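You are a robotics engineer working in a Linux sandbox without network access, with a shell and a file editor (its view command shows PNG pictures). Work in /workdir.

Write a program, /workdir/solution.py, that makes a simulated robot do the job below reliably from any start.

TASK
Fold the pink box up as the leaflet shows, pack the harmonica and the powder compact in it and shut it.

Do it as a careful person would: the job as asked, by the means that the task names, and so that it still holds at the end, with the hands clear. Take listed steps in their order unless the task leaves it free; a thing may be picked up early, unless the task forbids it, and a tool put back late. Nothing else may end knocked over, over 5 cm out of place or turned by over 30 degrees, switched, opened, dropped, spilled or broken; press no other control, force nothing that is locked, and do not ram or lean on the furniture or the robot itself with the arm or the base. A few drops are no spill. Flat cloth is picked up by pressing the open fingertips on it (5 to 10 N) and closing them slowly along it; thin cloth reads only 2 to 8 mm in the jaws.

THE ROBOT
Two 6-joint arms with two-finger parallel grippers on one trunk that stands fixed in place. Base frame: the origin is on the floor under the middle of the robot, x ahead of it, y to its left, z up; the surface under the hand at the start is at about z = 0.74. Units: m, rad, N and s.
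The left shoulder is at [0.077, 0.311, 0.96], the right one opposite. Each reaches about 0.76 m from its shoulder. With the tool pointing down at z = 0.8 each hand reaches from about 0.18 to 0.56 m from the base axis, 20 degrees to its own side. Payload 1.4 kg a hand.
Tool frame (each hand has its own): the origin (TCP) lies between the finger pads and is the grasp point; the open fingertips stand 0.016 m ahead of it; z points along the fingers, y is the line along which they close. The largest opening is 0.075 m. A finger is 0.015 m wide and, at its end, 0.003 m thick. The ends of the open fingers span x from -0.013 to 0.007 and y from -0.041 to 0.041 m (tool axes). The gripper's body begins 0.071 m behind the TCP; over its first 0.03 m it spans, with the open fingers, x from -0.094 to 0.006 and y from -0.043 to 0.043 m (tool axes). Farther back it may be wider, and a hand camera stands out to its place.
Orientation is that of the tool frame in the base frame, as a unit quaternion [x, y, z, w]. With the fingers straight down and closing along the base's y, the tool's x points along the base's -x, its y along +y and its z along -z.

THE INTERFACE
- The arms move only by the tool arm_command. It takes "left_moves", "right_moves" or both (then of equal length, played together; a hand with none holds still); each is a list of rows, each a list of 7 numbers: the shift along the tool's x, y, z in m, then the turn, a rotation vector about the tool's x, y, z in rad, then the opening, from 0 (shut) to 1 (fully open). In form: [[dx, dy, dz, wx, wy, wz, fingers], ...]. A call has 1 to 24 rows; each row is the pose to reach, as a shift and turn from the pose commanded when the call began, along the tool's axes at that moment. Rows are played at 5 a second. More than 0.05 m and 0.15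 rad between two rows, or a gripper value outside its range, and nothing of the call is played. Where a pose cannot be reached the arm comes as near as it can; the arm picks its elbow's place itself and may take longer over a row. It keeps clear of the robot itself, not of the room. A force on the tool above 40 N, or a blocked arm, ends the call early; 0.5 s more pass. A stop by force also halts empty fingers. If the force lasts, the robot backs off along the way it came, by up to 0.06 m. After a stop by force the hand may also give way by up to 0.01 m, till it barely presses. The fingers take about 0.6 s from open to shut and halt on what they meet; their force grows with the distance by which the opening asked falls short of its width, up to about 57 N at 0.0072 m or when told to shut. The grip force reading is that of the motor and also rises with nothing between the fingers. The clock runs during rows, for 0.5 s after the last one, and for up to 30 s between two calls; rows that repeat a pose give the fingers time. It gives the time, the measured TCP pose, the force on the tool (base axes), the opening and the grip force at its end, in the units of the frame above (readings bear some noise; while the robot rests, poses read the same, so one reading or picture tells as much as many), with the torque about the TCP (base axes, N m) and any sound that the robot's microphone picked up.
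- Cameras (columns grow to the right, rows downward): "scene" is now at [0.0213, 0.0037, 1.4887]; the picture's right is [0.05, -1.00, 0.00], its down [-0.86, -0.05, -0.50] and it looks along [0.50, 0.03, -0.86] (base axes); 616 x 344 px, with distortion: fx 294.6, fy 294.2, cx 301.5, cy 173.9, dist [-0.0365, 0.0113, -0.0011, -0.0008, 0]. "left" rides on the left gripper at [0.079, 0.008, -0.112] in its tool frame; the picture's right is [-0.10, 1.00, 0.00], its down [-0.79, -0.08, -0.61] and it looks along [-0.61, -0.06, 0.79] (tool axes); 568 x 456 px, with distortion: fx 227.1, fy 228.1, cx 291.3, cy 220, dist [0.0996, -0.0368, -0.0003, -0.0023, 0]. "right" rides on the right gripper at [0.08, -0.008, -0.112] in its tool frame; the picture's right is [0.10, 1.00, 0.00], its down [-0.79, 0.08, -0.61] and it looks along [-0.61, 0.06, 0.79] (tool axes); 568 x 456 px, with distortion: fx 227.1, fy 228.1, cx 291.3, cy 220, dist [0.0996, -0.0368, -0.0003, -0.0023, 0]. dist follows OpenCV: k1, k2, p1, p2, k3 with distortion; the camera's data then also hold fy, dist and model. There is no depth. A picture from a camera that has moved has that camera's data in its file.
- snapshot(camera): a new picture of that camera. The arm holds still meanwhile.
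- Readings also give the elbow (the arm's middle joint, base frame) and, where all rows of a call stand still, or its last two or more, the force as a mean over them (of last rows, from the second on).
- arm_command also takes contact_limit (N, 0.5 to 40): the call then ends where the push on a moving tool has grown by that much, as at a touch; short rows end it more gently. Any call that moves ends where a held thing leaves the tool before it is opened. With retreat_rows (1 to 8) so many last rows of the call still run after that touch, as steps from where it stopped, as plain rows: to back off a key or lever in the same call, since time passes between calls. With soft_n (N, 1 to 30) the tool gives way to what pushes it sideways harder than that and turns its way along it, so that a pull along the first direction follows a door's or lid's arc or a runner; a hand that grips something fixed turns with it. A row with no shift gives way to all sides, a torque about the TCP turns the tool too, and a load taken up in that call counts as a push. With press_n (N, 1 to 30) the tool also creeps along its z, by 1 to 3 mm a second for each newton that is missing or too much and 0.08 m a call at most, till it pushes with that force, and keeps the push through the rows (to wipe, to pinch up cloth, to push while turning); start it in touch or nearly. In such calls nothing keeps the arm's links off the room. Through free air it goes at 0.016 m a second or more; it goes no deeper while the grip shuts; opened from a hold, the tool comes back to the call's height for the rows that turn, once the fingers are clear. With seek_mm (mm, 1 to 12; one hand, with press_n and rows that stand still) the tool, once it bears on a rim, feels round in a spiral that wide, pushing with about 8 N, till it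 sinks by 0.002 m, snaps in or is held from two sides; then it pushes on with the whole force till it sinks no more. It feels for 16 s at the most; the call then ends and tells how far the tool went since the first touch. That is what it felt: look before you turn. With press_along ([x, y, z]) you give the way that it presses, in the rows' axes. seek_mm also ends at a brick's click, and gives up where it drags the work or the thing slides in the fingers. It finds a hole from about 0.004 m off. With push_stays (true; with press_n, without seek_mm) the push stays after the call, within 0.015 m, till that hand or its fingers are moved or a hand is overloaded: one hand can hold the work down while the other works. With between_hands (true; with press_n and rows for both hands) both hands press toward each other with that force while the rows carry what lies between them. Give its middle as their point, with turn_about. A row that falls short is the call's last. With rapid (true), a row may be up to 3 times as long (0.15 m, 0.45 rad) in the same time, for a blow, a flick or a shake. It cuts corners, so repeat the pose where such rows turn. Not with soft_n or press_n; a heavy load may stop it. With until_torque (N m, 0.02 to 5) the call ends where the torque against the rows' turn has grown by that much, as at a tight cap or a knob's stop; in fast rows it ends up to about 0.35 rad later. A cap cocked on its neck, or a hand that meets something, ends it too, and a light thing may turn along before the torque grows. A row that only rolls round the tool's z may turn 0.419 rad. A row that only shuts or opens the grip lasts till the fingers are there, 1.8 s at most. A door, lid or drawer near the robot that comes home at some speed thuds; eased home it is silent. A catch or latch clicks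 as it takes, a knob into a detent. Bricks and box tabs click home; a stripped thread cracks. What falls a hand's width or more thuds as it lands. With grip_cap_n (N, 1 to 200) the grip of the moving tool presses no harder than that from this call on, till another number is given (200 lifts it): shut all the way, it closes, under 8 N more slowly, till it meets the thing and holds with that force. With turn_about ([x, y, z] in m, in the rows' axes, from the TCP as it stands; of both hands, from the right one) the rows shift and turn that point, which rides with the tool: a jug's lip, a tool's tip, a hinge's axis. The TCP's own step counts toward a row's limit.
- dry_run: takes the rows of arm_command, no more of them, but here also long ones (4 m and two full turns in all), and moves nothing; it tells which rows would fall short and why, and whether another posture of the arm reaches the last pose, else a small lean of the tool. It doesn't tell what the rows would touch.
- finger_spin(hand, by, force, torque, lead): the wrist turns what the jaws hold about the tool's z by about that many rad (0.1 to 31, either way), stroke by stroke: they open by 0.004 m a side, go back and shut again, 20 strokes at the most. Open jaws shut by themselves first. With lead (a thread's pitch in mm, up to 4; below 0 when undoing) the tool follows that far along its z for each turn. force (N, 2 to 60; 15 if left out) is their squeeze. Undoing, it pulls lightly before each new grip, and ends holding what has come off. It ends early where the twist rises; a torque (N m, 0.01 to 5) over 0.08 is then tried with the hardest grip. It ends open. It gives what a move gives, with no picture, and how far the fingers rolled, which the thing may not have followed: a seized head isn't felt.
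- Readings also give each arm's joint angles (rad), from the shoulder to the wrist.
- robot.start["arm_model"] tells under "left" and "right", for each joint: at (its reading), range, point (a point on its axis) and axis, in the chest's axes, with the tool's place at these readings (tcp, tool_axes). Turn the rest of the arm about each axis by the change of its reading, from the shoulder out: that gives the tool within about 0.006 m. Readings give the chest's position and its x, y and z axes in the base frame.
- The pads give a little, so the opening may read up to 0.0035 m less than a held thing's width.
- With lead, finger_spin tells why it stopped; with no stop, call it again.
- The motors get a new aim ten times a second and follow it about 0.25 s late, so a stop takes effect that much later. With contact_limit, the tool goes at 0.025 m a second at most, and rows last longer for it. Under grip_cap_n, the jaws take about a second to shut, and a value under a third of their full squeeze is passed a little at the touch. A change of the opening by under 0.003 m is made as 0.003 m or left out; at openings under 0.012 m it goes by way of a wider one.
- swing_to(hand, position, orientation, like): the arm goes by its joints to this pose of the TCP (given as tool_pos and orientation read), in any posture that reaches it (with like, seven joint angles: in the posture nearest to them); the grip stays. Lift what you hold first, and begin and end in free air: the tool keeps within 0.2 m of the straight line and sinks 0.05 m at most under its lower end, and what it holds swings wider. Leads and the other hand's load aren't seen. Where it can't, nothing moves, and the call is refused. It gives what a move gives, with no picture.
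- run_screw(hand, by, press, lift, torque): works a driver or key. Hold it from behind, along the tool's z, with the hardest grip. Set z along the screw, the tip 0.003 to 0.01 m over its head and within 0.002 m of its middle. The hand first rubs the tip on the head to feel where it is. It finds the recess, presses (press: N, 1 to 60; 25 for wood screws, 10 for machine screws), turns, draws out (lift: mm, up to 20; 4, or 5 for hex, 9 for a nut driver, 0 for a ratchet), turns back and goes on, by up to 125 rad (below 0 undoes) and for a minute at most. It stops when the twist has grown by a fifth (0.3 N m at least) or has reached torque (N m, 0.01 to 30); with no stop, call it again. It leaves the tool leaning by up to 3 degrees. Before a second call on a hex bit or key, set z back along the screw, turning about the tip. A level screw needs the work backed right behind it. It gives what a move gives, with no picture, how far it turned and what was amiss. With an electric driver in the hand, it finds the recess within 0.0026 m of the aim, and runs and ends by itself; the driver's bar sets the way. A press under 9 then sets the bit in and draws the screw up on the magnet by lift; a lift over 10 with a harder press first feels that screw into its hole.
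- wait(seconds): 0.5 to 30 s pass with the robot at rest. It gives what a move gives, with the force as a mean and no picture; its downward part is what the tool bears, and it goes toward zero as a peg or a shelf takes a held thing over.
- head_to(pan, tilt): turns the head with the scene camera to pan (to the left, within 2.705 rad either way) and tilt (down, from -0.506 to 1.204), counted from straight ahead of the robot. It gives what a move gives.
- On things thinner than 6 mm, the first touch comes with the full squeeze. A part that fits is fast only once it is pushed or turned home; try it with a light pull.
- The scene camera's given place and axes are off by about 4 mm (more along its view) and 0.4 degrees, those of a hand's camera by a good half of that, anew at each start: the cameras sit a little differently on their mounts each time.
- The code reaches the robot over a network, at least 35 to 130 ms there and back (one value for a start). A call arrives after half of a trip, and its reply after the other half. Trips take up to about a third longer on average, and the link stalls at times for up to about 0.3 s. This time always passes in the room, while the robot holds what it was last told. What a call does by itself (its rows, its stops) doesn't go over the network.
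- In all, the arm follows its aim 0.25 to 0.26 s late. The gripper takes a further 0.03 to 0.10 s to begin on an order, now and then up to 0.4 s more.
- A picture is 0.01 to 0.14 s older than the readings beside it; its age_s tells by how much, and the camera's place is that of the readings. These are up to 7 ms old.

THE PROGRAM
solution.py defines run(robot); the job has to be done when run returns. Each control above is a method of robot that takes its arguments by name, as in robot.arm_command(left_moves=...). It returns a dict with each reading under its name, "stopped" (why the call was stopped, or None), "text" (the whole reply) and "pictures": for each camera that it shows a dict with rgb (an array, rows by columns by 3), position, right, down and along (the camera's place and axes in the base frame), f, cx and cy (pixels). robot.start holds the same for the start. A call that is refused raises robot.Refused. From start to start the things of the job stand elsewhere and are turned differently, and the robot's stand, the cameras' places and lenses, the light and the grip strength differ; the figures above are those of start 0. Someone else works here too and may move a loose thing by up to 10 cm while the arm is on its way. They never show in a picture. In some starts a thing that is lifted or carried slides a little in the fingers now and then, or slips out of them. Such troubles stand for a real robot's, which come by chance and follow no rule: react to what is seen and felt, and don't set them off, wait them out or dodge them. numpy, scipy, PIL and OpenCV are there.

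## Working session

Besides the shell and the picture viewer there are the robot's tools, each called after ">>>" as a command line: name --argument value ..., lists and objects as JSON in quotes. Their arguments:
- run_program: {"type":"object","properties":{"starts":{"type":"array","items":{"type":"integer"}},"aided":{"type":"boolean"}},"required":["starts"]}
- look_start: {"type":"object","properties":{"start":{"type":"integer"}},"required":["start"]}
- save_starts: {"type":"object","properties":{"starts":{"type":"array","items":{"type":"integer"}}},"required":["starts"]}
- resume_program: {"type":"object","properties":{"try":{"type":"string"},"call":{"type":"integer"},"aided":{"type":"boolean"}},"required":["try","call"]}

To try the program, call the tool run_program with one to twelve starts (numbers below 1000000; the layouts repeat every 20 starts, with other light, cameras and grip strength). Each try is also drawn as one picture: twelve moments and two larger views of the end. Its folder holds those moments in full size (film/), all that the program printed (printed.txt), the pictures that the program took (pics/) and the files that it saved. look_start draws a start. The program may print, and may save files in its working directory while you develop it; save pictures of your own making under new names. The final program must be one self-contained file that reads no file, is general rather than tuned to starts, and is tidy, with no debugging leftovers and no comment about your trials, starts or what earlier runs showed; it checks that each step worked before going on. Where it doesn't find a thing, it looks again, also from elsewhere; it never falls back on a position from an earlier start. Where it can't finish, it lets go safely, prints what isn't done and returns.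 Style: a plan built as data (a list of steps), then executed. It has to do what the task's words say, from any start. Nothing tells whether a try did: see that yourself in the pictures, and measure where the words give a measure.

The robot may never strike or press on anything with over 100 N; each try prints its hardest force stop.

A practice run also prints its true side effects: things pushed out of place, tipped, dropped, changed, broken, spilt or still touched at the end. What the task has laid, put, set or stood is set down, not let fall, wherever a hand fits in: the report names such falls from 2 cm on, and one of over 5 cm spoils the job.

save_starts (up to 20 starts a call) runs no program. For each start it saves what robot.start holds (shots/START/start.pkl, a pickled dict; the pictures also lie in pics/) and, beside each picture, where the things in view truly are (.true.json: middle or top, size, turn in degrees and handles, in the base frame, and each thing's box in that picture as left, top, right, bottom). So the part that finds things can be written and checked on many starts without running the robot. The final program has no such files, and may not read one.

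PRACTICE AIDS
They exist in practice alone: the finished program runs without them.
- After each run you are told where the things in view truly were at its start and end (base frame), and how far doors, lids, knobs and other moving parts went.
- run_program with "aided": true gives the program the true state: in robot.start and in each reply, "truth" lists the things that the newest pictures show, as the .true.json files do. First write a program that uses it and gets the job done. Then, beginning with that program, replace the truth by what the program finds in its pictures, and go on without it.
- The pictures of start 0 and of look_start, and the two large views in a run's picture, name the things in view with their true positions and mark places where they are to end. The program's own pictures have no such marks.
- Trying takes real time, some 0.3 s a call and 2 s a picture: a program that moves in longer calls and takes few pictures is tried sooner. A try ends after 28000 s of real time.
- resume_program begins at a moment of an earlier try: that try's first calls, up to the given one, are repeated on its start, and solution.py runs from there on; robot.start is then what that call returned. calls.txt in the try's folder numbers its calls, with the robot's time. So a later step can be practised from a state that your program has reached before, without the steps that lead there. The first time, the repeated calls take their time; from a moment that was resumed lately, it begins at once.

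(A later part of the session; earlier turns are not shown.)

View /workdir/v/leaf.png

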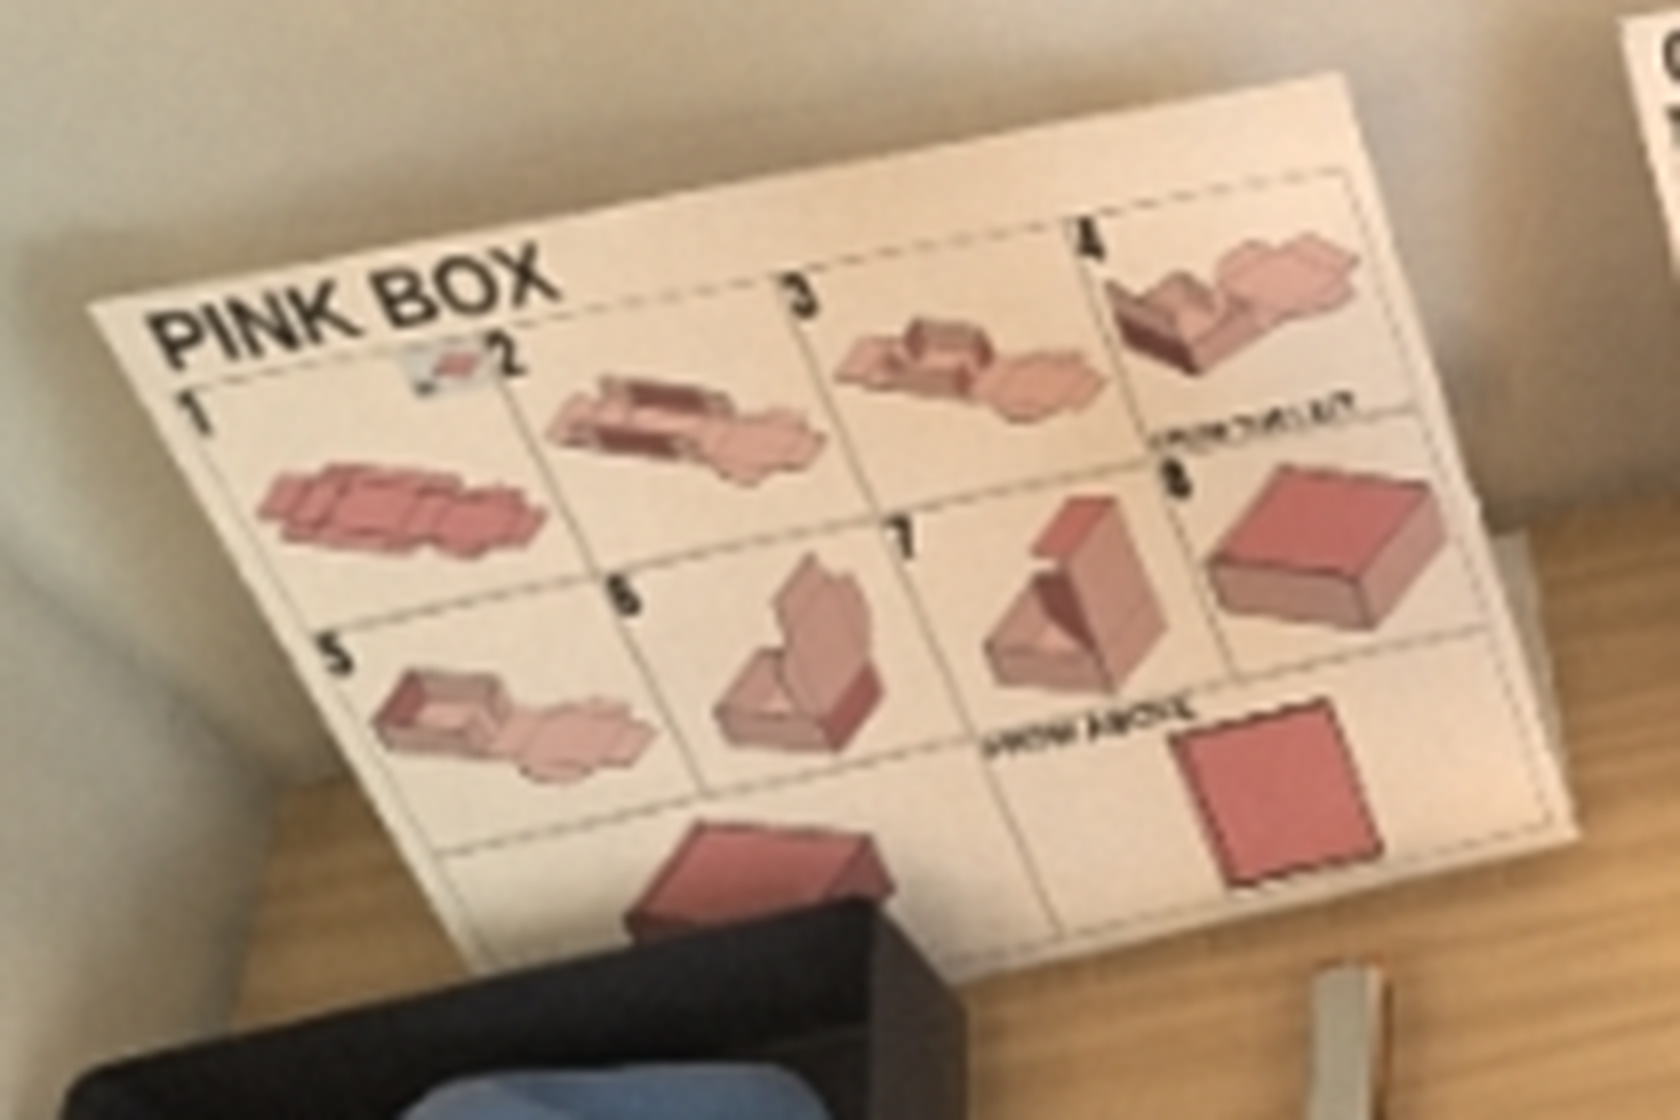

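```bash
cd /workdir; pip list 2>/dev/null | head -40; which gcc g++ cc; mkdir -p dev; cat > dev/lib0.py <<'EOF'
import numpy as np, pickle, time
from scipy.spatial.transform import Rotation as Rot
np.set_printoptions(precision=4, suppress=True, linewidth=200)
DOWN = np.diag([-1., 1., -1.])
def rz(a): return Rot.from_rotvec([0,0,a]).as_matrix()
def rv(v): return Rot.from_rotvec(v).as_matrix()
def unit(v): v=np.array(v,float); return v/np.linalg.norm(v)
def frame(z,y):
    z=unit(z); y=np.array(y,float); y=unit(y-z*(y@z)); return np.c_[np.cross(y,z),y,z]
class Bot:
    def __init__(s, robot):
        s.r=robot; s.last=robot.start; s.log=[robot.start]
        s.cmd={h:s.meas(h) for h in ('left','right')}
        s.grip={h:min(1,s.last[h+'_finger_gap']/0.075) for h in ('left','right')}
    def meas(s,h):
        return np.array(s.last[h+'_tool_pos']), Rot.from_quat(s.last[h+'_orientation']).as_matrix()
    def call(s,name,**k):
        t=time.time()
        o=getattr(s.r,name)(**k); o['_call']=(name,k); o['_cmd']=dict(s.cmd); s.log.append(o)
        if 'left_tool_pos' in o: s.last=o
        return o
    def save(s):
        pickle.dump(s.log,open('log.pkl','wb'))
    def go(s, left=None, right=None, v=0.04, w=0.13, hold=0, **k):
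        tg={h:t for h,t in (('left',left),('right',right)) if t is not None}
        n=1
        for h,t in tg.items():
            p,R=s.cmd[h]
            n=max(n,int(np.ceil(np.linalg.norm(np.array(t[0])-p)/v)),int(np.ceil(Rot.from_matrix(R.T@t[1]).magnitude()/w)))
        path={}
        for h,t in tg.items():
            p,R=s.cmd[h]; d=Rot.from_matrix(R.T@t[1]).as_rotvec(); g=t[2] if len(t)>2 else s.grip[h]
            path[h]=[(p+(np.array(t[0])-p)*min(1,i/n),R@rv(d*min(1,i/n)),g) for i in range(1,n+1+hold)]
        return s.play(path,**k)
    def play(s,path,**k):
        n=len(next(iter(path.values())))
        for a in range(0,n,24):
            kw={}
            for h,pp in path.items():
                p,R=s.cmd[h]
                kw[h+'_moves']=[[float(x) for x in (*(R.T@(q-p)),*Rot.from_matrix(R.T@Q).as_rotvec(),g)] for q,Q,g in pp[a:a+24]]
                q,Q,g=pp[a:a+24][-1]; s.cmd[h]=(np.array(q),Q); s.grip[h]=g
            o=s.call('arm_command',**kw,**k)
            if o['stopped']:
                print('STOPPED',o['stopped'])
                for h in path: s.cmd[h]=s.meas(h)
                break
        return o
    def rep(s,h,tag=''):
        p,R=s.meas(h); q,Q=s.cmd[h]
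        print(tag,h,'t',s.last['clock'],'p',p,'err mm',((p-q)*1000).round(1),'deg',np.degrees(Rot.from_matrix(R@Q.T).as_rotvec()).round(1),'F',s.last[h+'_force'],'gap',s.last[h+'_finger_gap'],'q',s.last[h+'_joint angles'])
EOF
cat > dev/e1.py <<'EOF'
def run(robot):
    b=Bot(robot)
    print(robot.start.keys())
    o=b.go(left=([0.33,0.2,0.95],DOWN),right=([0.30,-0.3,0.95],DOWN))
    print(o['text']); print(o.keys(), o['pictures'].keys())
    b.rep('left');b.rep('right')
    o=b.call('snapshot',camera='left'); print(o['text'], o.keys())
    # leaflet
    R=rv([0,-0.6,0])@DOWN
    b.go(left=([0.60,0.2,0.98],R)); b.rep('left')
    b.call('snapshot',camera='left')
    R=rz(np.pi/2)@DOWN
    b.go(left=([0.33,0.25,0.90],DOWN)); b.rep('left')
    b.go(right=([0.36,-0.05,0.86],DOWN)); b.rep('right')
    b.call('snapshot',camera='right')
    b.go(right=([0.36,-0.15,0.80],DOWN)); b.rep('right')
    b.call('snapshot',camera='right')
    b.call('snapshot',camera='scene')
    b.save()
EOF
cat dev/lib0.py dev/e1.py > solution.py
```

```text
which: no gcc in (/usr/local/sbin:/usr/local/bin:/usr/sbin:/usr/bin:/sbin:/bin)
which: no g++ in (/usr/local/sbin:/usr/local/bin:/usr/sbin:/usr/bin:/sbin:/bin)
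which: no cc in (/usr/local/sbin:/usr/local/bin:/usr/sbin:/usr/bin:/sbin:/bin)
```

>>> run_program --starts '[18]' --aided true

```text
start 18: the program ran to its end; ended at 10 s after 10 calls; force stops 0; side effects: none; picture: runs/002_start18/film.png
truly, at the start (base frame, m): pink box middle [0.34, -0.044, 0.741], turned 12.0 degrees; harmonica middle [0.511, 0.229, 0.749], turned -52.0 degrees; pink box inside top [0.34, -0.042, 0.743], turned 12.0 degrees; powder compact middle [0.546, -0.201, 0.748], turned -85.0 degrees; cedar block middle [0.245, -0.435, 0.779], turned -73.0 degrees; brush middle [0.32, -0.435, 0.784], turned -88.0 degrees; folded grey shorts middle [0.286, -0.432, 0.763], turned -89.0 degrees; cedar ring middle [0.285, 0.505, 0.79], turned -81.0 degrees; folded black shorts middle [0.273, -0.442, 0.747], turned -91.0 degrees; folded orange t-shirt middle [0.286, 0.51, 0.771], turned -89.0 degrees; folded red t-shirt middle [0.285, 0.502, 0.75], turned -91.0 degrees; pink box lid flap middle [0.276, 0.253, 0.741], turned to 0.0 degrees (shut 90.0, open 0.0); green t-shirt middle [0.52, -0.401, 0.776], its own corners (two of the hem, then the upper outer ends) [[0.441, -0.405, 0.745], [0.513, -0.397, 0.745], [0.569, -0.499, 0.745], [0.465, -0.324, 0.745]], the middle of its top edge [0.604, -0.424, 0.749], 21% lying open; blue shorts middle [0.521, 0.48, 0.775], its own corners (two of the hem, then the upper outer ends) [[0.472, 0.496, 0.745], [0.514, 0.38, 0.745], [0.555, 0.428, 0.745], [0.552, 0.473, 0.745]], the middle of its top edge [0.615, 0.509, 0.749], 26% lying open; white tray middle [0.517, -0.41, 0.765], turned -90.0 degrees; tub middle [0.517, 0.48, 0.777], turned -90.0 degrees
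truly, at the end (base frame, m): pink box middle [0.34, -0.044, 0.741], turned 12.0 degrees; harmonica middle [0.511, 0.229, 0.749], turned -52.0 degrees; pink box inside top [0.34, -0.042, 0.743], turned 12.0 degrees; pink box front wall middle [0.363, -0.147, 0.741], turned to -0.0 degrees (shut 90.0, open 0.0); pink box wall top middle [0.37, -0.18, 0.741], turned to -0.0 degrees (shut 90.0, open 0.0); pink box inner wall middle [0.376, -0.211, 0.741], turned to -0.0 degrees (shut 90.0, open 0.0); pink box left front ear middle [0.253, -0.167, 0.741], turned to -0.0 degrees (shut 90.0, open 0.0); pink box right front ear middle [0.47, -0.12, 0.741], turned to -0.0 degrees (shut 90.0, open 0.0); pink box left side middle [0.232, -0.067, 0.741], turned to -0.0 degrees (shut 90.0, open 0.0); pink box lid flap middle [0.276, 0.253, 0.741], turned to 0.0 degrees (shut 90.0, open 0.0); pink box right side middle [0.449, -0.02, 0.741], turned to -0.0 degrees (shut 90.0, open 0.0); pink box right lid wing middle [0.393, 0.183, 0.741], turned to 0.0 degrees (shut 90.0, open 0.0); pink box lid middle [0.296, 0.159, 0.741], turned to 0.0 degrees (shut 90.0, open 0.0); pink box back wall middle [0.318, 0.06, 0.741], turned to -0.0 degrees (shut 90.0, open 0.0); pink box left lid wing middle [0.199, 0.142, 0.741], turned to 0.0 degrees (shut 90.0, open 0.0); pink box left back ear middle [0.21, 0.033, 0.741], turned to 0.0 degrees (shut 90.0, open 0.0)
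truly, parts that move: pink box lid flap turns from 90 (shut) to 0 (open) degrees: 0 at the start, 0 to 0 on the way, 0 at the end; pink box lid turns from 90 (shut) to 0 (open) degrees: 0 at the start, 0 to 0 on the way, 0 at the end; pink box right lid wing turns from 90 (shut) to 0 (open) degrees: 0 at the start, 0 to 0 on the way, 0 at the end; pink box inner wall turns from 90 (shut) to 0 (open) degrees: -0 at the start, -0 to -0 on the way, -0 at the end; pink box left front ear turns from 90 (shut) to 0 (open) degrees: -0 at the start, -0 to -0 on the way, -0 at the end; pink box wall top turns from 90 (shut) to 0 (open) degrees: -0 at the start, -0 to -0 on the way, -0 at the end; pink box left lid wing turns from 90 (shut) to 0 (open) degrees: 0 at the start, 0 to 0 on the way, 0 at the end; pink box back wall turns from 90 (shut) to 0 (open) degrees: -0 at the start, -0 to -0 on the way, -0 at the end
odel'])
clock: 2.0
left_tool_pos: [0.328, 0.2, 0.9508]
left_orientation: [0.001, 1.0, -0.005, 0.001]
left_force: [-3.4, 1.9, -0.9]
left_wrist_torque: [-0.05, 0.01, -0.07]
left_finger_gap: 0.0749
left_grip_force: 0.1
left_joint angles: [0.307, 0.215, 0.0, 1.703, 1.22, 1.564, 0.305]
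left_elbow: [0.1329, 0.277, 1.2181]
right_tool_pos: [0.2967, -0.3005, 0.9493]
right_orientation: [0.0, 1.0, 0.001, -0.004]
right_force: [-0.3, -1.1, 0.0]
right_wrist_torque: [0.0, -0.02, 0.09]
right_finger_gap: 0.0749
right_grip_force: 0.0
right_joint angles: [-0.003, 0.047, 0.0, 1.901, 1.199, 1.569, -0.003]
right_elbow: [0.0919, -0.3, 1.2241]
left joints allow a turn about the tool's z of: [2.443, -1.745]
right joints allow a turn about the tool's z of: [2.094, -2.094]
chest position: [0.0, 0.0001, 0.9601]
chest axes: [[1.0, 0.0, 0.0], [0.0, 1.0, 0.0], [0.0, 0.0, 1.0]]
head pan, tilt: [0.099, 1.138]
dict_keys(['stopped', 'text', 'clock', 'left_tool_pos', 'left_orientation', 'left_force', 'left_wrist_torque', 'left_finger_gap', 'left_grip_force', 'left_joint angles', 'left_elbow', 'right_tool_pos', 'right_orientation', 'right_force', 'right_wrist_torque', 'right_finger_gap', 'right_grip_force', 'right_joint angles', 'right_elbow', "left joints allow a turn about the tool's z of", "right joints allow a turn about the tool's z of", 'chest position', 'chest axes', 'head pan, tilt', 'truth', 'pictures', '_call', '_cmd']) dict_keys([])
 left t 2.0 p [0.328  0.2    0.9508] err mm [-2.   0.   0.8] deg [-0.6 -0.1 -0.1] F [-3.4, 1.9, -0.9] gap 0.0749 q [0.307, 0.215, 0.0, 1.703, 1.22, 1.564, 0.305]
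 right t 2.0 p [ 0.2967 -0.3005  0.9493] err mm [-3.3 -0.5 -0.7] deg [0.1 0.5 0. ] F [-0.3, -1.1, 0.0] gap 0.0749 q [-0.003, 0.047, 0.0, 1.901, 1.199, 1.569, -0.003]
taken dict_keys(['stopped', 'text', 'taken', 'truth', 'pictures', '_call', '_cmd'])
 left t 4.1 p [0.6007 0.1966 0.9806] err mm [ 0.7 -3.4  0.6] deg [-0.4 -0.4 -0.1] F [-11.2, 2.5, -4.4] gap 0.0749 q [0.209, 0.775, 0.0, 0.817, 0.951, 1.682, 0.175]
 left t 6.3 p [0.3323 0.2487 0.8992] err mm [ 2.3 -1.3 -0.8] deg [0.3 0.2 0.1] F [5.7, -1.6, 0.2] gap 0.0749 q [0.164, 0.234, 0.0, 1.888, 1.023, 1.576, 0.166]
 right t 8.3 p [ 0.3594 -0.0505  0.8629] err mm [-0.6 -0.5  2.9] deg [ 0.8 -0.   0.1] F [-5.9, -5.3, -0.3] gap 0.0749 q [0.623, 0.648, 0.0, 1.433, 1.052, 1.559, 0.621]
 right t 9.6 p [ 0.3591 -0.1482  0.7975] err mm [-0.9  1.8 -2.5] deg [ 0.2  0.7 -0.2] F [4.5, 2.5, -0.5] gap 0.0749 q [0.412, 0.597, 0.0, 1.808, 0.747, 1.562, 0.415]
```

```bash
cd /workdir; ls -R runs/002_start18 | head -50; cat runs/002_start18/calls.txt | cut -c1-200
```

```text
runs/002_start18:
calls.txt
film
film.png
log.pkl
pics
printed.txt
solution.py

runs/002_start18/film:
00_0s.png
01_0s.png
02_6s.png
03_6s.png
04_6s.png
05_6s.png
06_10s.png
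07_10s.png
08_10s.png
09_10s.png
10_10s.png
11_10s.png

runs/002_start18/pics:
000_left.json
000_left.png
000_right.json
000_right.png
000_scene.json
000_scene.png
002_left.json
002_left.png
004_left.json
004_left.png
008_right.json
008_right.png
010_right.json
010_right.png
011_scene.json
011_scene.png
1 2.0 s arm_command
2 2.1 s snapshot
3 4.1 s arm_command
4 4.1 s snapshot
5 6.3 s arm_command
6 8.3 s arm_command
7 8.4 s snapshot
8 9.6 s arm_command
9 9.7 s snapshot
10 9.7 s snapshot
```

View /workdir/runs/002_start18/film.png

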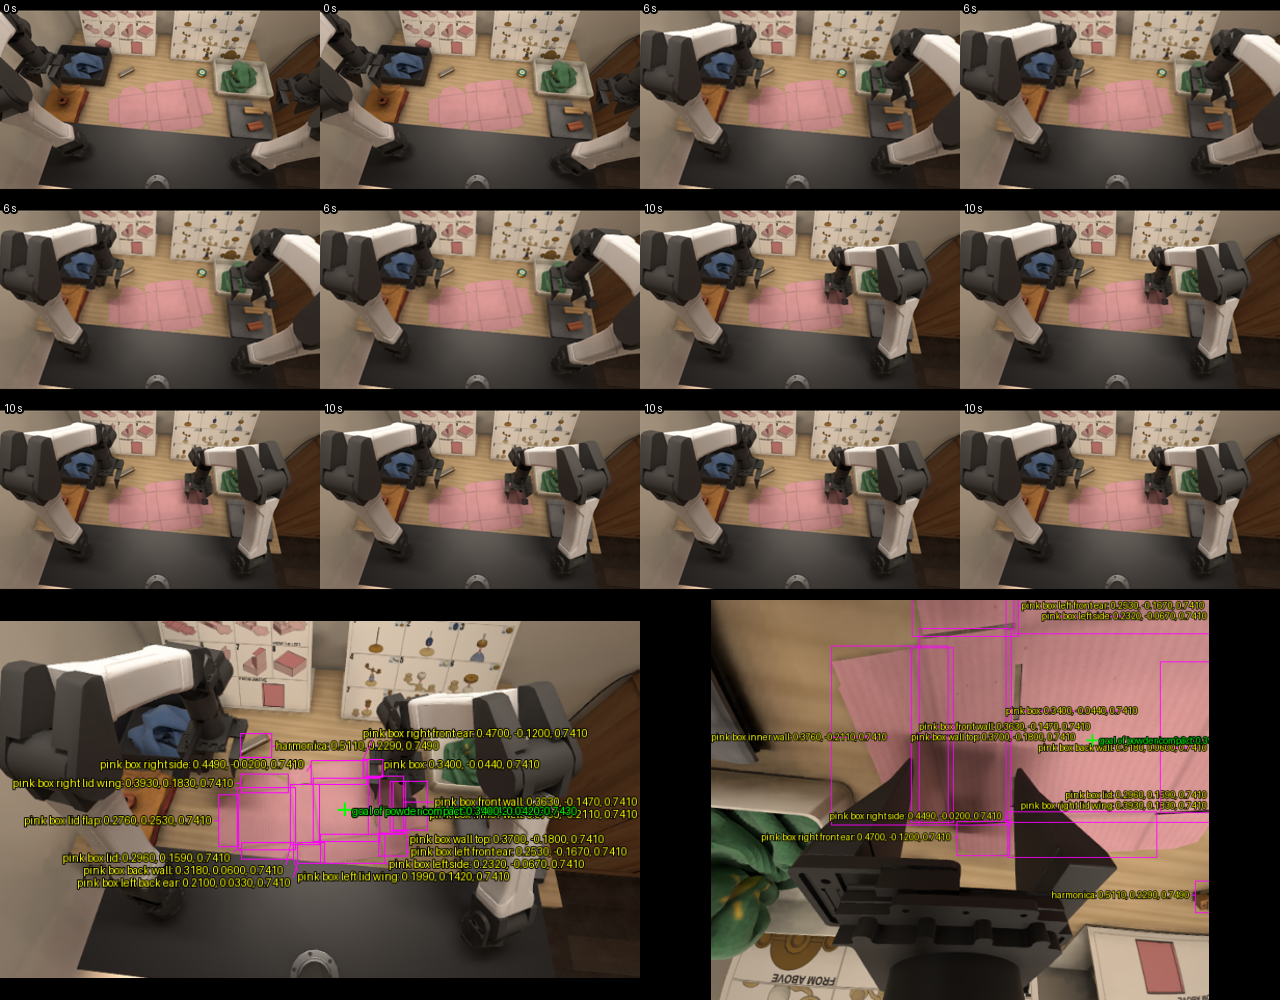

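```bash
cd /workdir; python3 -c "
from PIL import Image
W=Image.new('RGB',(568*2,456*2))
for i,n in enumerate(['002_left','004_left','008_right','010_right']):
    W.paste(Image.open(f'runs/002_start18/pics/{n}.png').rotate(180),(568*(i%2),456*(i//2)))
W=W.resize((1704,1368),Image.LANCZOS)
W.save('v/a.png')"
```

```text
(no output)
```

View /workdir/v/a.png

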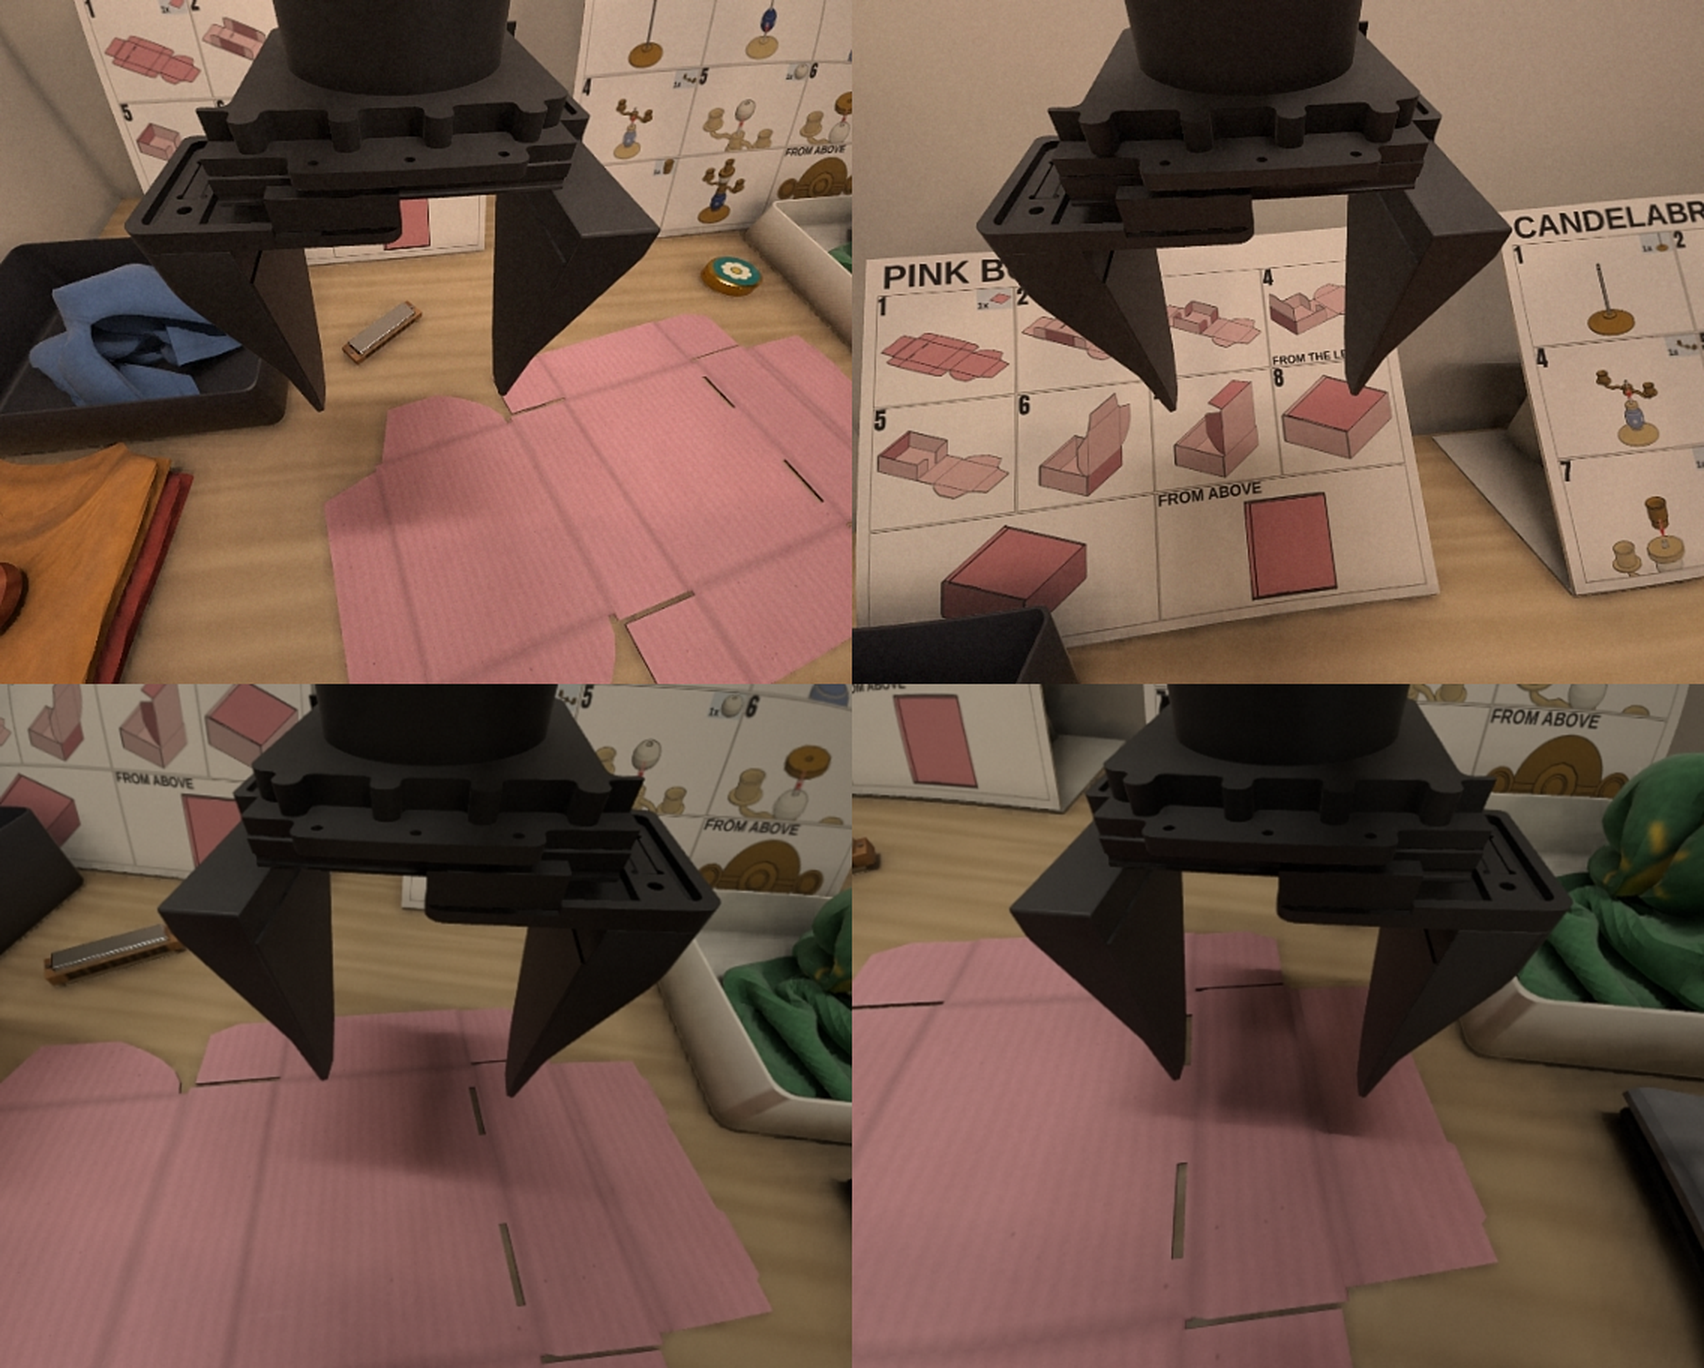

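```bash
cd /workdir; cat > dev/kin.py <<'EOF'
import numpy as np, pickle
from scipy.spatial.transform import Rotation as Rot
IDX=[0,1,3,4,5,6]
def rod(a,t):
    K=np.array([[0,-a[2],a[1]],[a[2],0,-a[0]],[-a[1],a[0],0]]); return np.eye(3)+np.sin(t)*K+(1-np.cos(t))*K@K
class Kin:
    def __init__(s,start,h):
        m=start['arm_model'][h]; c=np.array(start['chest position']); A=np.array(start['chest axes']).T
        s.q0=np.array(m['at'])[IDX]; s.lim=np.array(m['range'])[IDX]
        s.pt=np.array(m['point'])[IDX]@A.T+c; ax=np.array(m['axis'])[IDX]@A.T; s.ax=ax/np.linalg.norm(ax,axis=1)[:,None]
        s.p0=A@np.array(m['tcp'])+c; s.R0=Rot.from_matrix(A@np.array(m['tool_axes']).T).as_matrix()
    def fk(s,q,full=False):
        R=np.eye(3); t=np.zeros(3); P=[];Ax=[]
        for i in range(6):
            P.append(R@s.pt[i]+t); Ax.append(R@s.ax[i])
            Q=rod(s.ax[i],q[i]-s.q0[i]); t=R@(s.pt[i]-Q@s.pt[i])+t; R=R@Q
        if full: return R@s.p0+t,R@s.R0,np.array(P),np.array(Ax)
        return R@s.p0+t,R@s.R0
    def jac(s,q):
        p,R,P,A=s.fk(q,True); return np.vstack([np.cross(A,p-P).T,A.T])
    def ik(s,p,R,q=None,it=60):
        q=s.q0.copy() if q is None else np.array(q,float)
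        for _ in range(it):
            p1,R1,P,A=s.fk(q,True); e=np.r_[p-p1,0.2*Rot.from_matrix(R@R1.T).as_rotvec()]
            if np.linalg.norm(e)<1e-5: break
            J=np.vstack([np.cross(A,p1-P).T,0.2*A.T]); d=np.linalg.solve(J.T@J+1e-4*np.eye(6),J.T@e)
            d*=min(1,0.4/np.abs(d).max()); q=np.clip(q+d,s.lim[:,0],s.lim[:,1])
        return q,np.linalg.norm(e),np.minimum(q-s.lim[:,0],s.lim[:,1]-q).min()
EOF
cat > /tmp/t.py <<'EOF'
import sys; sys.path.insert(0,'dev')
from kin import *; from lib0 import *
L=pickle.load(open('runs/002_start18/log.pkl','rb'))
K={h:Kin(L[0],h) for h in ('left','right')}
for o in L:
    if 'left_tool_pos' in o:
        for h in K:
            p,R=K[h].fk(np.array(o[h+'_joint angles'])[IDX]); print(h,(p-o[h+'_tool_pos'])*1000,np.degrees(Rot.from_matrix(R@Rot.from_quat(o[h+'_orientation']).as_matrix().T).as_rotvec()))
for h in K:
    q=np.array([0,0,np.pi/2,0,np.pi/2,0]); p,R,P,A=K[h].fk(q,True); print(h,p,R,P,A,sep='\n')
EOF
python3 /tmp/t.py
```

```text
left [-0.042  -0.1462 -0.3168] [ 0.0345  0.0916 -0.0069]
right [-0.0816  0.162   0.0167] [ 0.0898  0.0417 -0.0734]
left [ 0.3529 -0.1039 -0.1122] [ 0.1423  0.0429 -0.0083]
right [ 0.199  -0.0045 -0.0294] [-0.0153 -0.1471 -0.017 ]
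left [ 0.1005 -0.2612  0.0165] [-0.0101  0.0022  0.0082]
right [-0.001  -0.1045 -0.0294] [-0.0152  0.0821 -0.0168]
left [ 0.1115 -0.265   0.2857] [-0.0159 -0.0779 -0.0084]
right [-0.101  -0.2045 -0.0294] [-0.0152  0.0821 -0.0168]
left [-0.5153 -0.2612 -0.1054] [ 0.0028  0.0351 -0.0084]
right [ 0.2119 -0.282   0.0871] [ 0.0294 -0.0076 -0.0139]
left [-0.5153 -0.2612 -0.1054] [ 0.0028  0.0351 -0.0084]
right [-0.1559 -0.1656  0.0283] [-0.0116  0.0607  0.0382]
left
[0.5654 0.3    1.24  ]
[[-0.0001  0.0002  1.    ]
 [-0.      1.     -0.0002]
 [-1.     -0.     -0.0001]]
[[0.0601 0.3001 0.9192]
 [0.08   0.3001 0.9601]
 [0.0801 0.3    1.2241]
 [0.3251 0.3    1.2841]
 [0.3992 0.3    1.3236]
 [0.4345 0.3    1.284 ]]
[[ 0.      0.     -1.    ]
 [ 0.0002  1.      0.    ]
 [ 0.0002  1.      0.    ]
 [ 0.0002  1.      0.    ]
 [ 0.0002 -0.      1.    ]
 [-1.      0.0002  0.0001]]
right
[ 0.5653 -0.3     1.24  ]
[[-0.      0.0003  1.    ]
 [ 0.      1.     -0.0003]
 [-1.      0.     -0.    ]]
[[ 0.0599 -0.2999  0.9192]
 [ 0.08   -0.2999  0.9601]
 [ 0.08   -0.2999  1.2241]
 [ 0.325  -0.2999  1.2841]
 [ 0.3989 -0.3     1.3235]
 [ 0.4343 -0.3     1.2841]]
[[ 0.      0.      1.    ]
 [ 0.0003  1.      0.    ]
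 [ 0.0003  1.     -0.    ]
 [ 0.0003  1.      0.    ]
 [-0.0001  0.     -1.    ]
 [ 1.     -0.0003 -0.    ]]
```

```bash
cd /workdir; cat > dev/e2.py <<'EOF'
def run(robot):
    b=Bot(robot)
    b.go(left=([0.33,0.25,0.95],DOWN),right=([0.38,-0.15,0.90],DOWN))
    R=frame([0.25,-1,-0.1],[1,0,0])
    if R[2,0]<0: R=R@rz(np.pi)
    print(R)
    b.go(left=([0.36,0.0,0.90],R)); b.rep('left'); b.rep('right')
    for a,g in [(0,1),(0,0),(np.pi/2,0),(np.pi/2,1),(-np.pi/2,1),(-np.pi/2,0)]:
        b.go(right=([0.40,-0.12,0.90],rz(a+0.25)@DOWN,g),hold=3); b.rep('right')
        b.call('snapshot',camera='left')
        if a==0: b.call('snapshot',camera='right')
    b.go(right=([0.38,-0.2,0.90],DOWN,0.5),hold=3)
    b.call('snapshot',camera='right')
    b.save()
EOF
cat dev/lib0.py dev/e2.py > solution.py
```

```text
(no output)
```

>>> run_program --starts '[17]'

```text
start 17: the program ran to its end; ended at 28 s after 19 calls; force stops 0; side effects: none; picture: runs/003_start17/film.png
truly, at the start (base frame, m): pink box middle [0.337, 0.015, 0.741], turned 13.0 degrees; harmonica middle [0.53, 0.145, 0.749], turned -82.0 degrees; pink box inside top [0.336, 0.017, 0.743], turned 13.0 degrees; powder compact middle [0.559, -0.231, 0.748], turned -105.0 degrees; cedar ring middle [0.285, 0.455, 0.79], turned -81.0 degrees; folded orange t-shirt middle [0.286, 0.46, 0.771], turned -89.0 degrees; cedar block middle [0.245, -0.485, 0.779], turned -73.0 degrees; brush middle [0.32, -0.485, 0.784], turned -88.0 degrees; folded grey shorts middle [0.286, -0.482, 0.763], turned -89.0 degrees; folded red t-shirt middle [0.285, 0.452, 0.75], turned -91.0 degrees; folded black shorts middle [0.273, -0.492, 0.747], turned -91.0 degrees; pink box lid flap middle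 [0.271, 0.312, 0.741], turned to 0.0 degrees (shut 90.0, open 0.0); blue shorts middle [0.521, 0.43, 0.775], its own corners (two of the hem, then the upper outer ends) [[0.472, 0.446, 0.745], [0.514, 0.33, 0.745], [0.555, 0.379, 0.745], [0.552, 0.423, 0.745]], the middle of its top edge [0.615, 0.459, 0.749], 26% lying open; tub middle [0.517, 0.43, 0.777], turned -90.0 degrees; green t-shirt middle [0.52, -0.451, 0.776], its own corners (two of the hem, then the upper outer ends) [[0.441, -0.455, 0.745], [0.513, -0.447, 0.745], [0.569, -0.549, 0.745], [0.465, -0.374, 0.745]], the middle of its top edge [0.604, -0.474, 0.749], 21% lying open; pink box lid middle [0.292, 0.218, 0.741], turned to 0.0 degrees (shut 90.0, open 0.0)
truly, at the end (base frame, m): pink box middle [0.337, 0.015, 0.741], turned 13.0 degrees; harmonica middle [0.53, 0.145, 0.749], turned -82.0 degrees; pink box inside top [0.336, 0.017, 0.743], turned 13.0 degrees; powder compact middle [0.559, -0.231, 0.748], turned -105.0 degrees; pink box inner wall middle [0.374, -0.152, 0.741], turned to -0.0 degrees (shut 90.0, open 0.0); pink box wall top middle [0.367, -0.121, 0.741], turned to -0.0 degrees (shut 90.0, open 0.0); pink box front wall middle [0.36, -0.089, 0.741], turned to -0.0 degrees (shut 90.0, open 0.0); pink box back wall middle [0.313, 0.119, 0.741], turned to -0.0 degrees (shut 90.0, open 0.0); pink box right side middle [0.445, 0.039, 0.741], turned to -0.0 degrees (shut 90.0, open 0.0); pink box right back ear middle [0.423, 0.14, 0.741], turned to 0.0 degrees (shut 90.0, open 0.0); pink box left front ear middle [0.251, -0.109, 0.741], turned to -0.0 degrees (shut 90.0, open 0.0); pink box left side middle [0.228, -0.009, 0.741], turned to -0.0 degrees (shut 90.0, open 0.0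); pink box right front ear middle [0.467, -0.061, 0.741], turned to -0.0 degrees (shut 90.0, open 0.0); pink box left back ear middle [0.206, 0.091, 0.741], turned to 0.0 degrees (shut 90.0, open 0.0); pink box lid middle [0.292, 0.218, 0.741], turned to 0.0 degrees (shut 90.0, open 0.0); pink box right lid wing middle [0.388, 0.243, 0.741], turned to 0.0 degrees (shut 90.0, open 0.0)
truly, parts that move: pink box lid flap turns from 90 (shut) to 0 (open) degrees: 0 at the start, 0 to 0 on the way, 0 at the end; pink box lid turns from 90 (shut) to 0 (open) degrees: 0 at the start, 0 to 0 on the way, 0 at the end; pink box inner wall turns from 90 (shut) to 0 (open) degrees: -0 at the start, -0 to -0 on the way, -0 at the end; pink box wall top turns from 90 (shut) to 0 (open) degrees: -0 at the start, -0 to -0 on the way, -0 at the end; pink box front wall turns from 90 (shut) to 0 (open) degrees: -0 at the start, -0 to -0 on the way, -0 at the end; pink box right front ear turns from 90 (shut) to 0 (open) degrees: -0 at the start, -0 to -0 on the way, -0 at the end; pink box left front ear turns from 90 (shut) to 0 (open) degrees: -0 at the start, -0 to -0 on the way, -0 at the end; pink box right lid wing turns from 90 (shut) to 0 (open) degrees: 0 at the start, 0 to 0 on the way, 0 at the end
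[[ 0.     -0.9704  0.2414]
 [-0.0995 -0.2402 -0.9656]
 [ 0.995  -0.024  -0.0966]]
 left t 5.8 p [0.3582 0.0487 0.9123] err mm [-1.8 48.7 12.3] deg [ 14.9 -11.9 -15.1] F [0.0, 1.1, 1.8] gap 0.0751 q [0.257, 0.454, 0.0, 2.375, -0.38, 0.431, 2.04]
 right t 5.8 p [ 0.3779 -0.151   0.9023] err mm [-2.1 -1.   2.3] deg [0.2 0.  0.2] F [-3.0, -2.4, -0.7] gap 0.0751 q [0.389, 0.489, 0.0, 1.524, 1.129, 1.567, 0.386]
 right t 7.4 p [ 0.4    -0.121   0.9022] err mm [ 0.  -1.   2.2] deg [ 0.2 -0.4 -0.4] F [-1.3, -1.7, -0.9] gap 0.0751 q [0.461, 0.625, 0.0, 1.309, 1.197, 1.571, 0.216]
 right t 9.6 p [ 0.3989 -0.1215  0.9025] err mm [-1.1 -1.5  2.5] deg [ 0.  -0.3 -0.2] F [-2.6, -1.8, -0.8] gap 0.0 q [0.461, 0.627, 0.0, 1.309, 1.201, 1.573, 0.215]
 right t 13.6 p [ 0.4005 -0.1221  0.8961] err mm [ 0.5 -2.1 -3.9] deg [-0.5  0.7 -0.7] F [3.6, 1.6, 0.2] gap 0.0 q [0.59, 0.531, 0.0, 1.487, 1.14, 1.571, -1.22]
 right t 15.9 p [ 0.4007 -0.1229  0.8959] err mm [ 0.7 -2.9 -4.1] deg [-0.6  0.7 -0.7] F [-0.1, -0.5, -0.3] gap 0.0743 q [0.588, 0.532, 0.0, 1.485, 1.14, 1.573, -1.22]
 right t 22.8 p [ 0.3988 -0.1186  0.8974] err mm [-1.2  1.4 -2.6] deg [-0.4  0.8  0.5] F [4.4, 1.5, 0.5] gap 0.0743 q [0.379, 0.45, 0.0, 1.6, 1.105, 1.573, 1.689]
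 right t 24.7 p [ 0.3983 -0.1201  0.8966] err mm [-1.7 -0.1 -3.4] deg [-0.3  0.5  0.2] F [1.0, -0.1, -0.7] gap 0.0 q [0.375, 0.445, 0.0, 1.613, 1.096, 1.573, 1.693]
```

```bash
cd /workdir; ls runs/003_start17/pics/*.png; python3 -c "
import pickle
L=pickle.load(open('runs/003_start17/log.pkl','rb'))
print(L[2]['text'][:600]); print(L[3]['text'][:300])
from PIL import Image
W=Image.new('RGB',(568*3,456*2))
ims=[o['pictures']['left']['rgb'] for o in L[1:] if 'left' in o['pictures']]
for i,n in enumerate(ims):
    W.paste(Image.fromarray(n).rotate(180),(568*(i%3),456*(i//3)))
W.save('v/a.png')"
```

```text
runs/003_start17/pics/000_left.png
runs/003_start17/pics/000_right.png
runs/003_start17/pics/000_scene.png
runs/003_start17/pics/005_left.png
runs/003_start17/pics/006_right.png
runs/003_start17/pics/008_left.png
runs/003_start17/pics/009_right.png
runs/003_start17/pics/012_left.png
runs/003_start17/pics/014_left.png
runs/003_start17/pics/018_left.png
runs/003_start17/pics/020_left.png
runs/003_start17/pics/023_right.png
clock: 5.8
left_tool_pos: [0.3582, 0.0487, 0.9123]
left_orientation: [-0.502, 0.639, -0.469, -0.346]
left_force: [0.0, 1.1, 1.8]
left_wrist_torque: [0.04, 0.01, 0.01]
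left_finger_gap: 0.0751
left_grip_force: 0.1
left_joint angles: [0.257, 0.454, 0.0, 2.375, -0.38, 0.431, 2.04]
left_elbow: [0.1911, 0.2657, 1.1971]
left hand out of reach, approached as far as the arm can: row 14 (row 14: joint 6 at its end (1 is at the shoulder); short by 0.004 m and 0.035 rad)
right_tool_pos: [0.3779, -0.151, 0.9023]
right_orientation: [-0.002, 1.0, 0.002, 0.0]
right_force: [-3.0, -2.4, -0.7]
right_wrist_torque
clock: 7.4
left_tool_pos: [0.3581, 0.0487, 0.9123]
left_orientation: [-0.502, 0.639, -0.469, -0.346]
left_force: [0.3, 1.3, 1.4]
left_mean force: [0.36, 1.0, 1.66]
left_wrist_torque: [0.07, -0.01, 0.04]
left_finger_gap: 0.0751
left_grip_force: 0.1
left_joint angles: [0.257, 0.454, 0.0, 2.375, -0.38,
```

View /workdir/v/a.png

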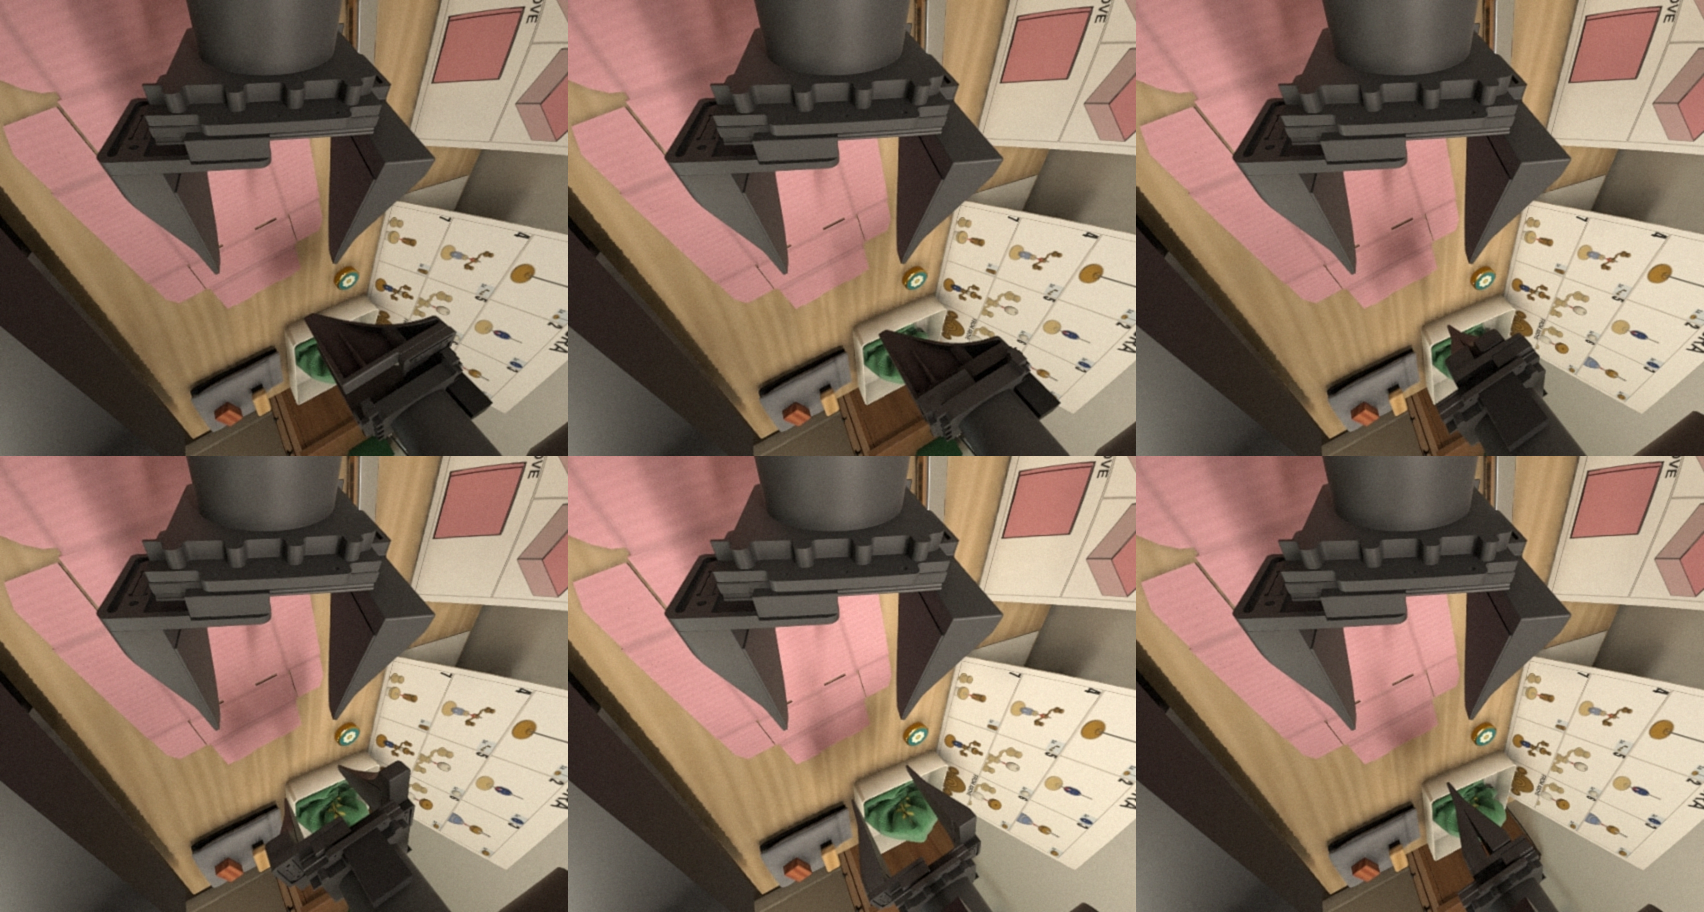

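```bash
cd /workdir; cat > /tmp/t.py <<'EOF'
import sys; sys.path.insert(0,'dev')
from kin import *; from lib0 import *
L=pickle.load(open('runs/003_start17/log.pkl','rb'))
K={h:Kin(L[0],h) for h in ('left','right')}
z=unit([0.35,1,0]); 
for roll in [0,90,-90,180]:
    R=frame(z,np.cross([0,0,1],z))@rz(np.radians(roll))
    for p in ([0.40,0.0,0.88],):
        q,e,m=K['right'].ik(np.array(p),R,[0.5,0.6,1.8,0,1.0,0]); print(roll,R[:,0].round(1),q,round(e,4),round(m,2))
for yaw in [70,50,30]:
  for tilt in [0,-15,-30]:
    R=rz(np.radians(yaw))@DOWN@rv([0,np.radians(tilt),0])
    cam=np.array([0.39,-0.01,1.06]); p=cam-R@[0.079,0.008,-0.112]
    q,e,m=K['left'].ik(p,R); print(yaw,tilt,p,R[:,2].round(2),q,round(e,4),round(m,2))
EOF
python3 /tmp/t.py
```

```text
0 [ 0.  0. -1.] [ 0.465   0.6604  2.4694 -1.5359  0.8014 -0.0002] 0.0064 0.0
90 [-0.9  0.3 -0. ] [ 0.3745  0.8855  2.2874 -1.5359  0.7109  1.5703] 0.0164 0.0
-90 [ 0.9 -0.3 -0. ] [ 0.5737  0.845   2.5892 -1.5359  0.9097 -1.5722] 0.0997 0.0
180 [-0.  0.  1.] [ 0.3967  1.1674  2.2652 -1.5359  0.6091  2.0595] 0.2 0.0
70 0 [0.4245 0.0615 0.948 ] [ 0.  0. -1.] [0.4791 0.6326 1.1169 1.3922 1.5708 1.7009] 0.0 0.14
70 -15 [0.4335 0.0862 0.9723] [ 0.09  0.24 -0.97] [0.5211 0.6882 0.9036 1.5359 1.8286 1.7489] 0.0189 0.0
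70 -30 [0.4401 0.1042 1.0025] [ 0.17  0.47 -0.87] [0.5784 0.8789 0.3339 1.5359 2.0804 1.8285] 0.1587 0.0
50 0 [0.4469 0.0454 0.948 ] [ 0.  0. -1.] [0.489  0.8972 0.6571 1.5359 1.5707 1.3619] 0.016 0.0
50 -15 [0.4638 0.0655 0.9723] [ 0.17  0.2  -0.97] [0.5272 0.9446 0.4253 1.5359 1.8286 1.3938] 0.0595 0.0
50 -30 [0.4761 0.0802 1.0025] [ 0.32  0.38 -0.87] [0.5812 1.0035 0.2017 1.5359 2.0912 1.431 ] 0.0656 0.0
30 0 [0.4624 0.0226 0.948 ] [ 0.  0. -1.] [0.5249 1.0168 0.4349 1.5004 1.5695 1.0524] 0.0906 0.04
30 -15 [0.4852 0.0357 0.9723] [ 0.22  0.13 -0.97] [0.5569 0.9594 0.4349 1.4912 1.8008 1.0645] 0.0729 0.04
30 -30 [0.5017 0.0453 1.0025] [ 0.43  0.25 -0.87] [0.6029 0.9094 0.4349 1.4989 2.0393 1.0631] 0.0548 0.04
```

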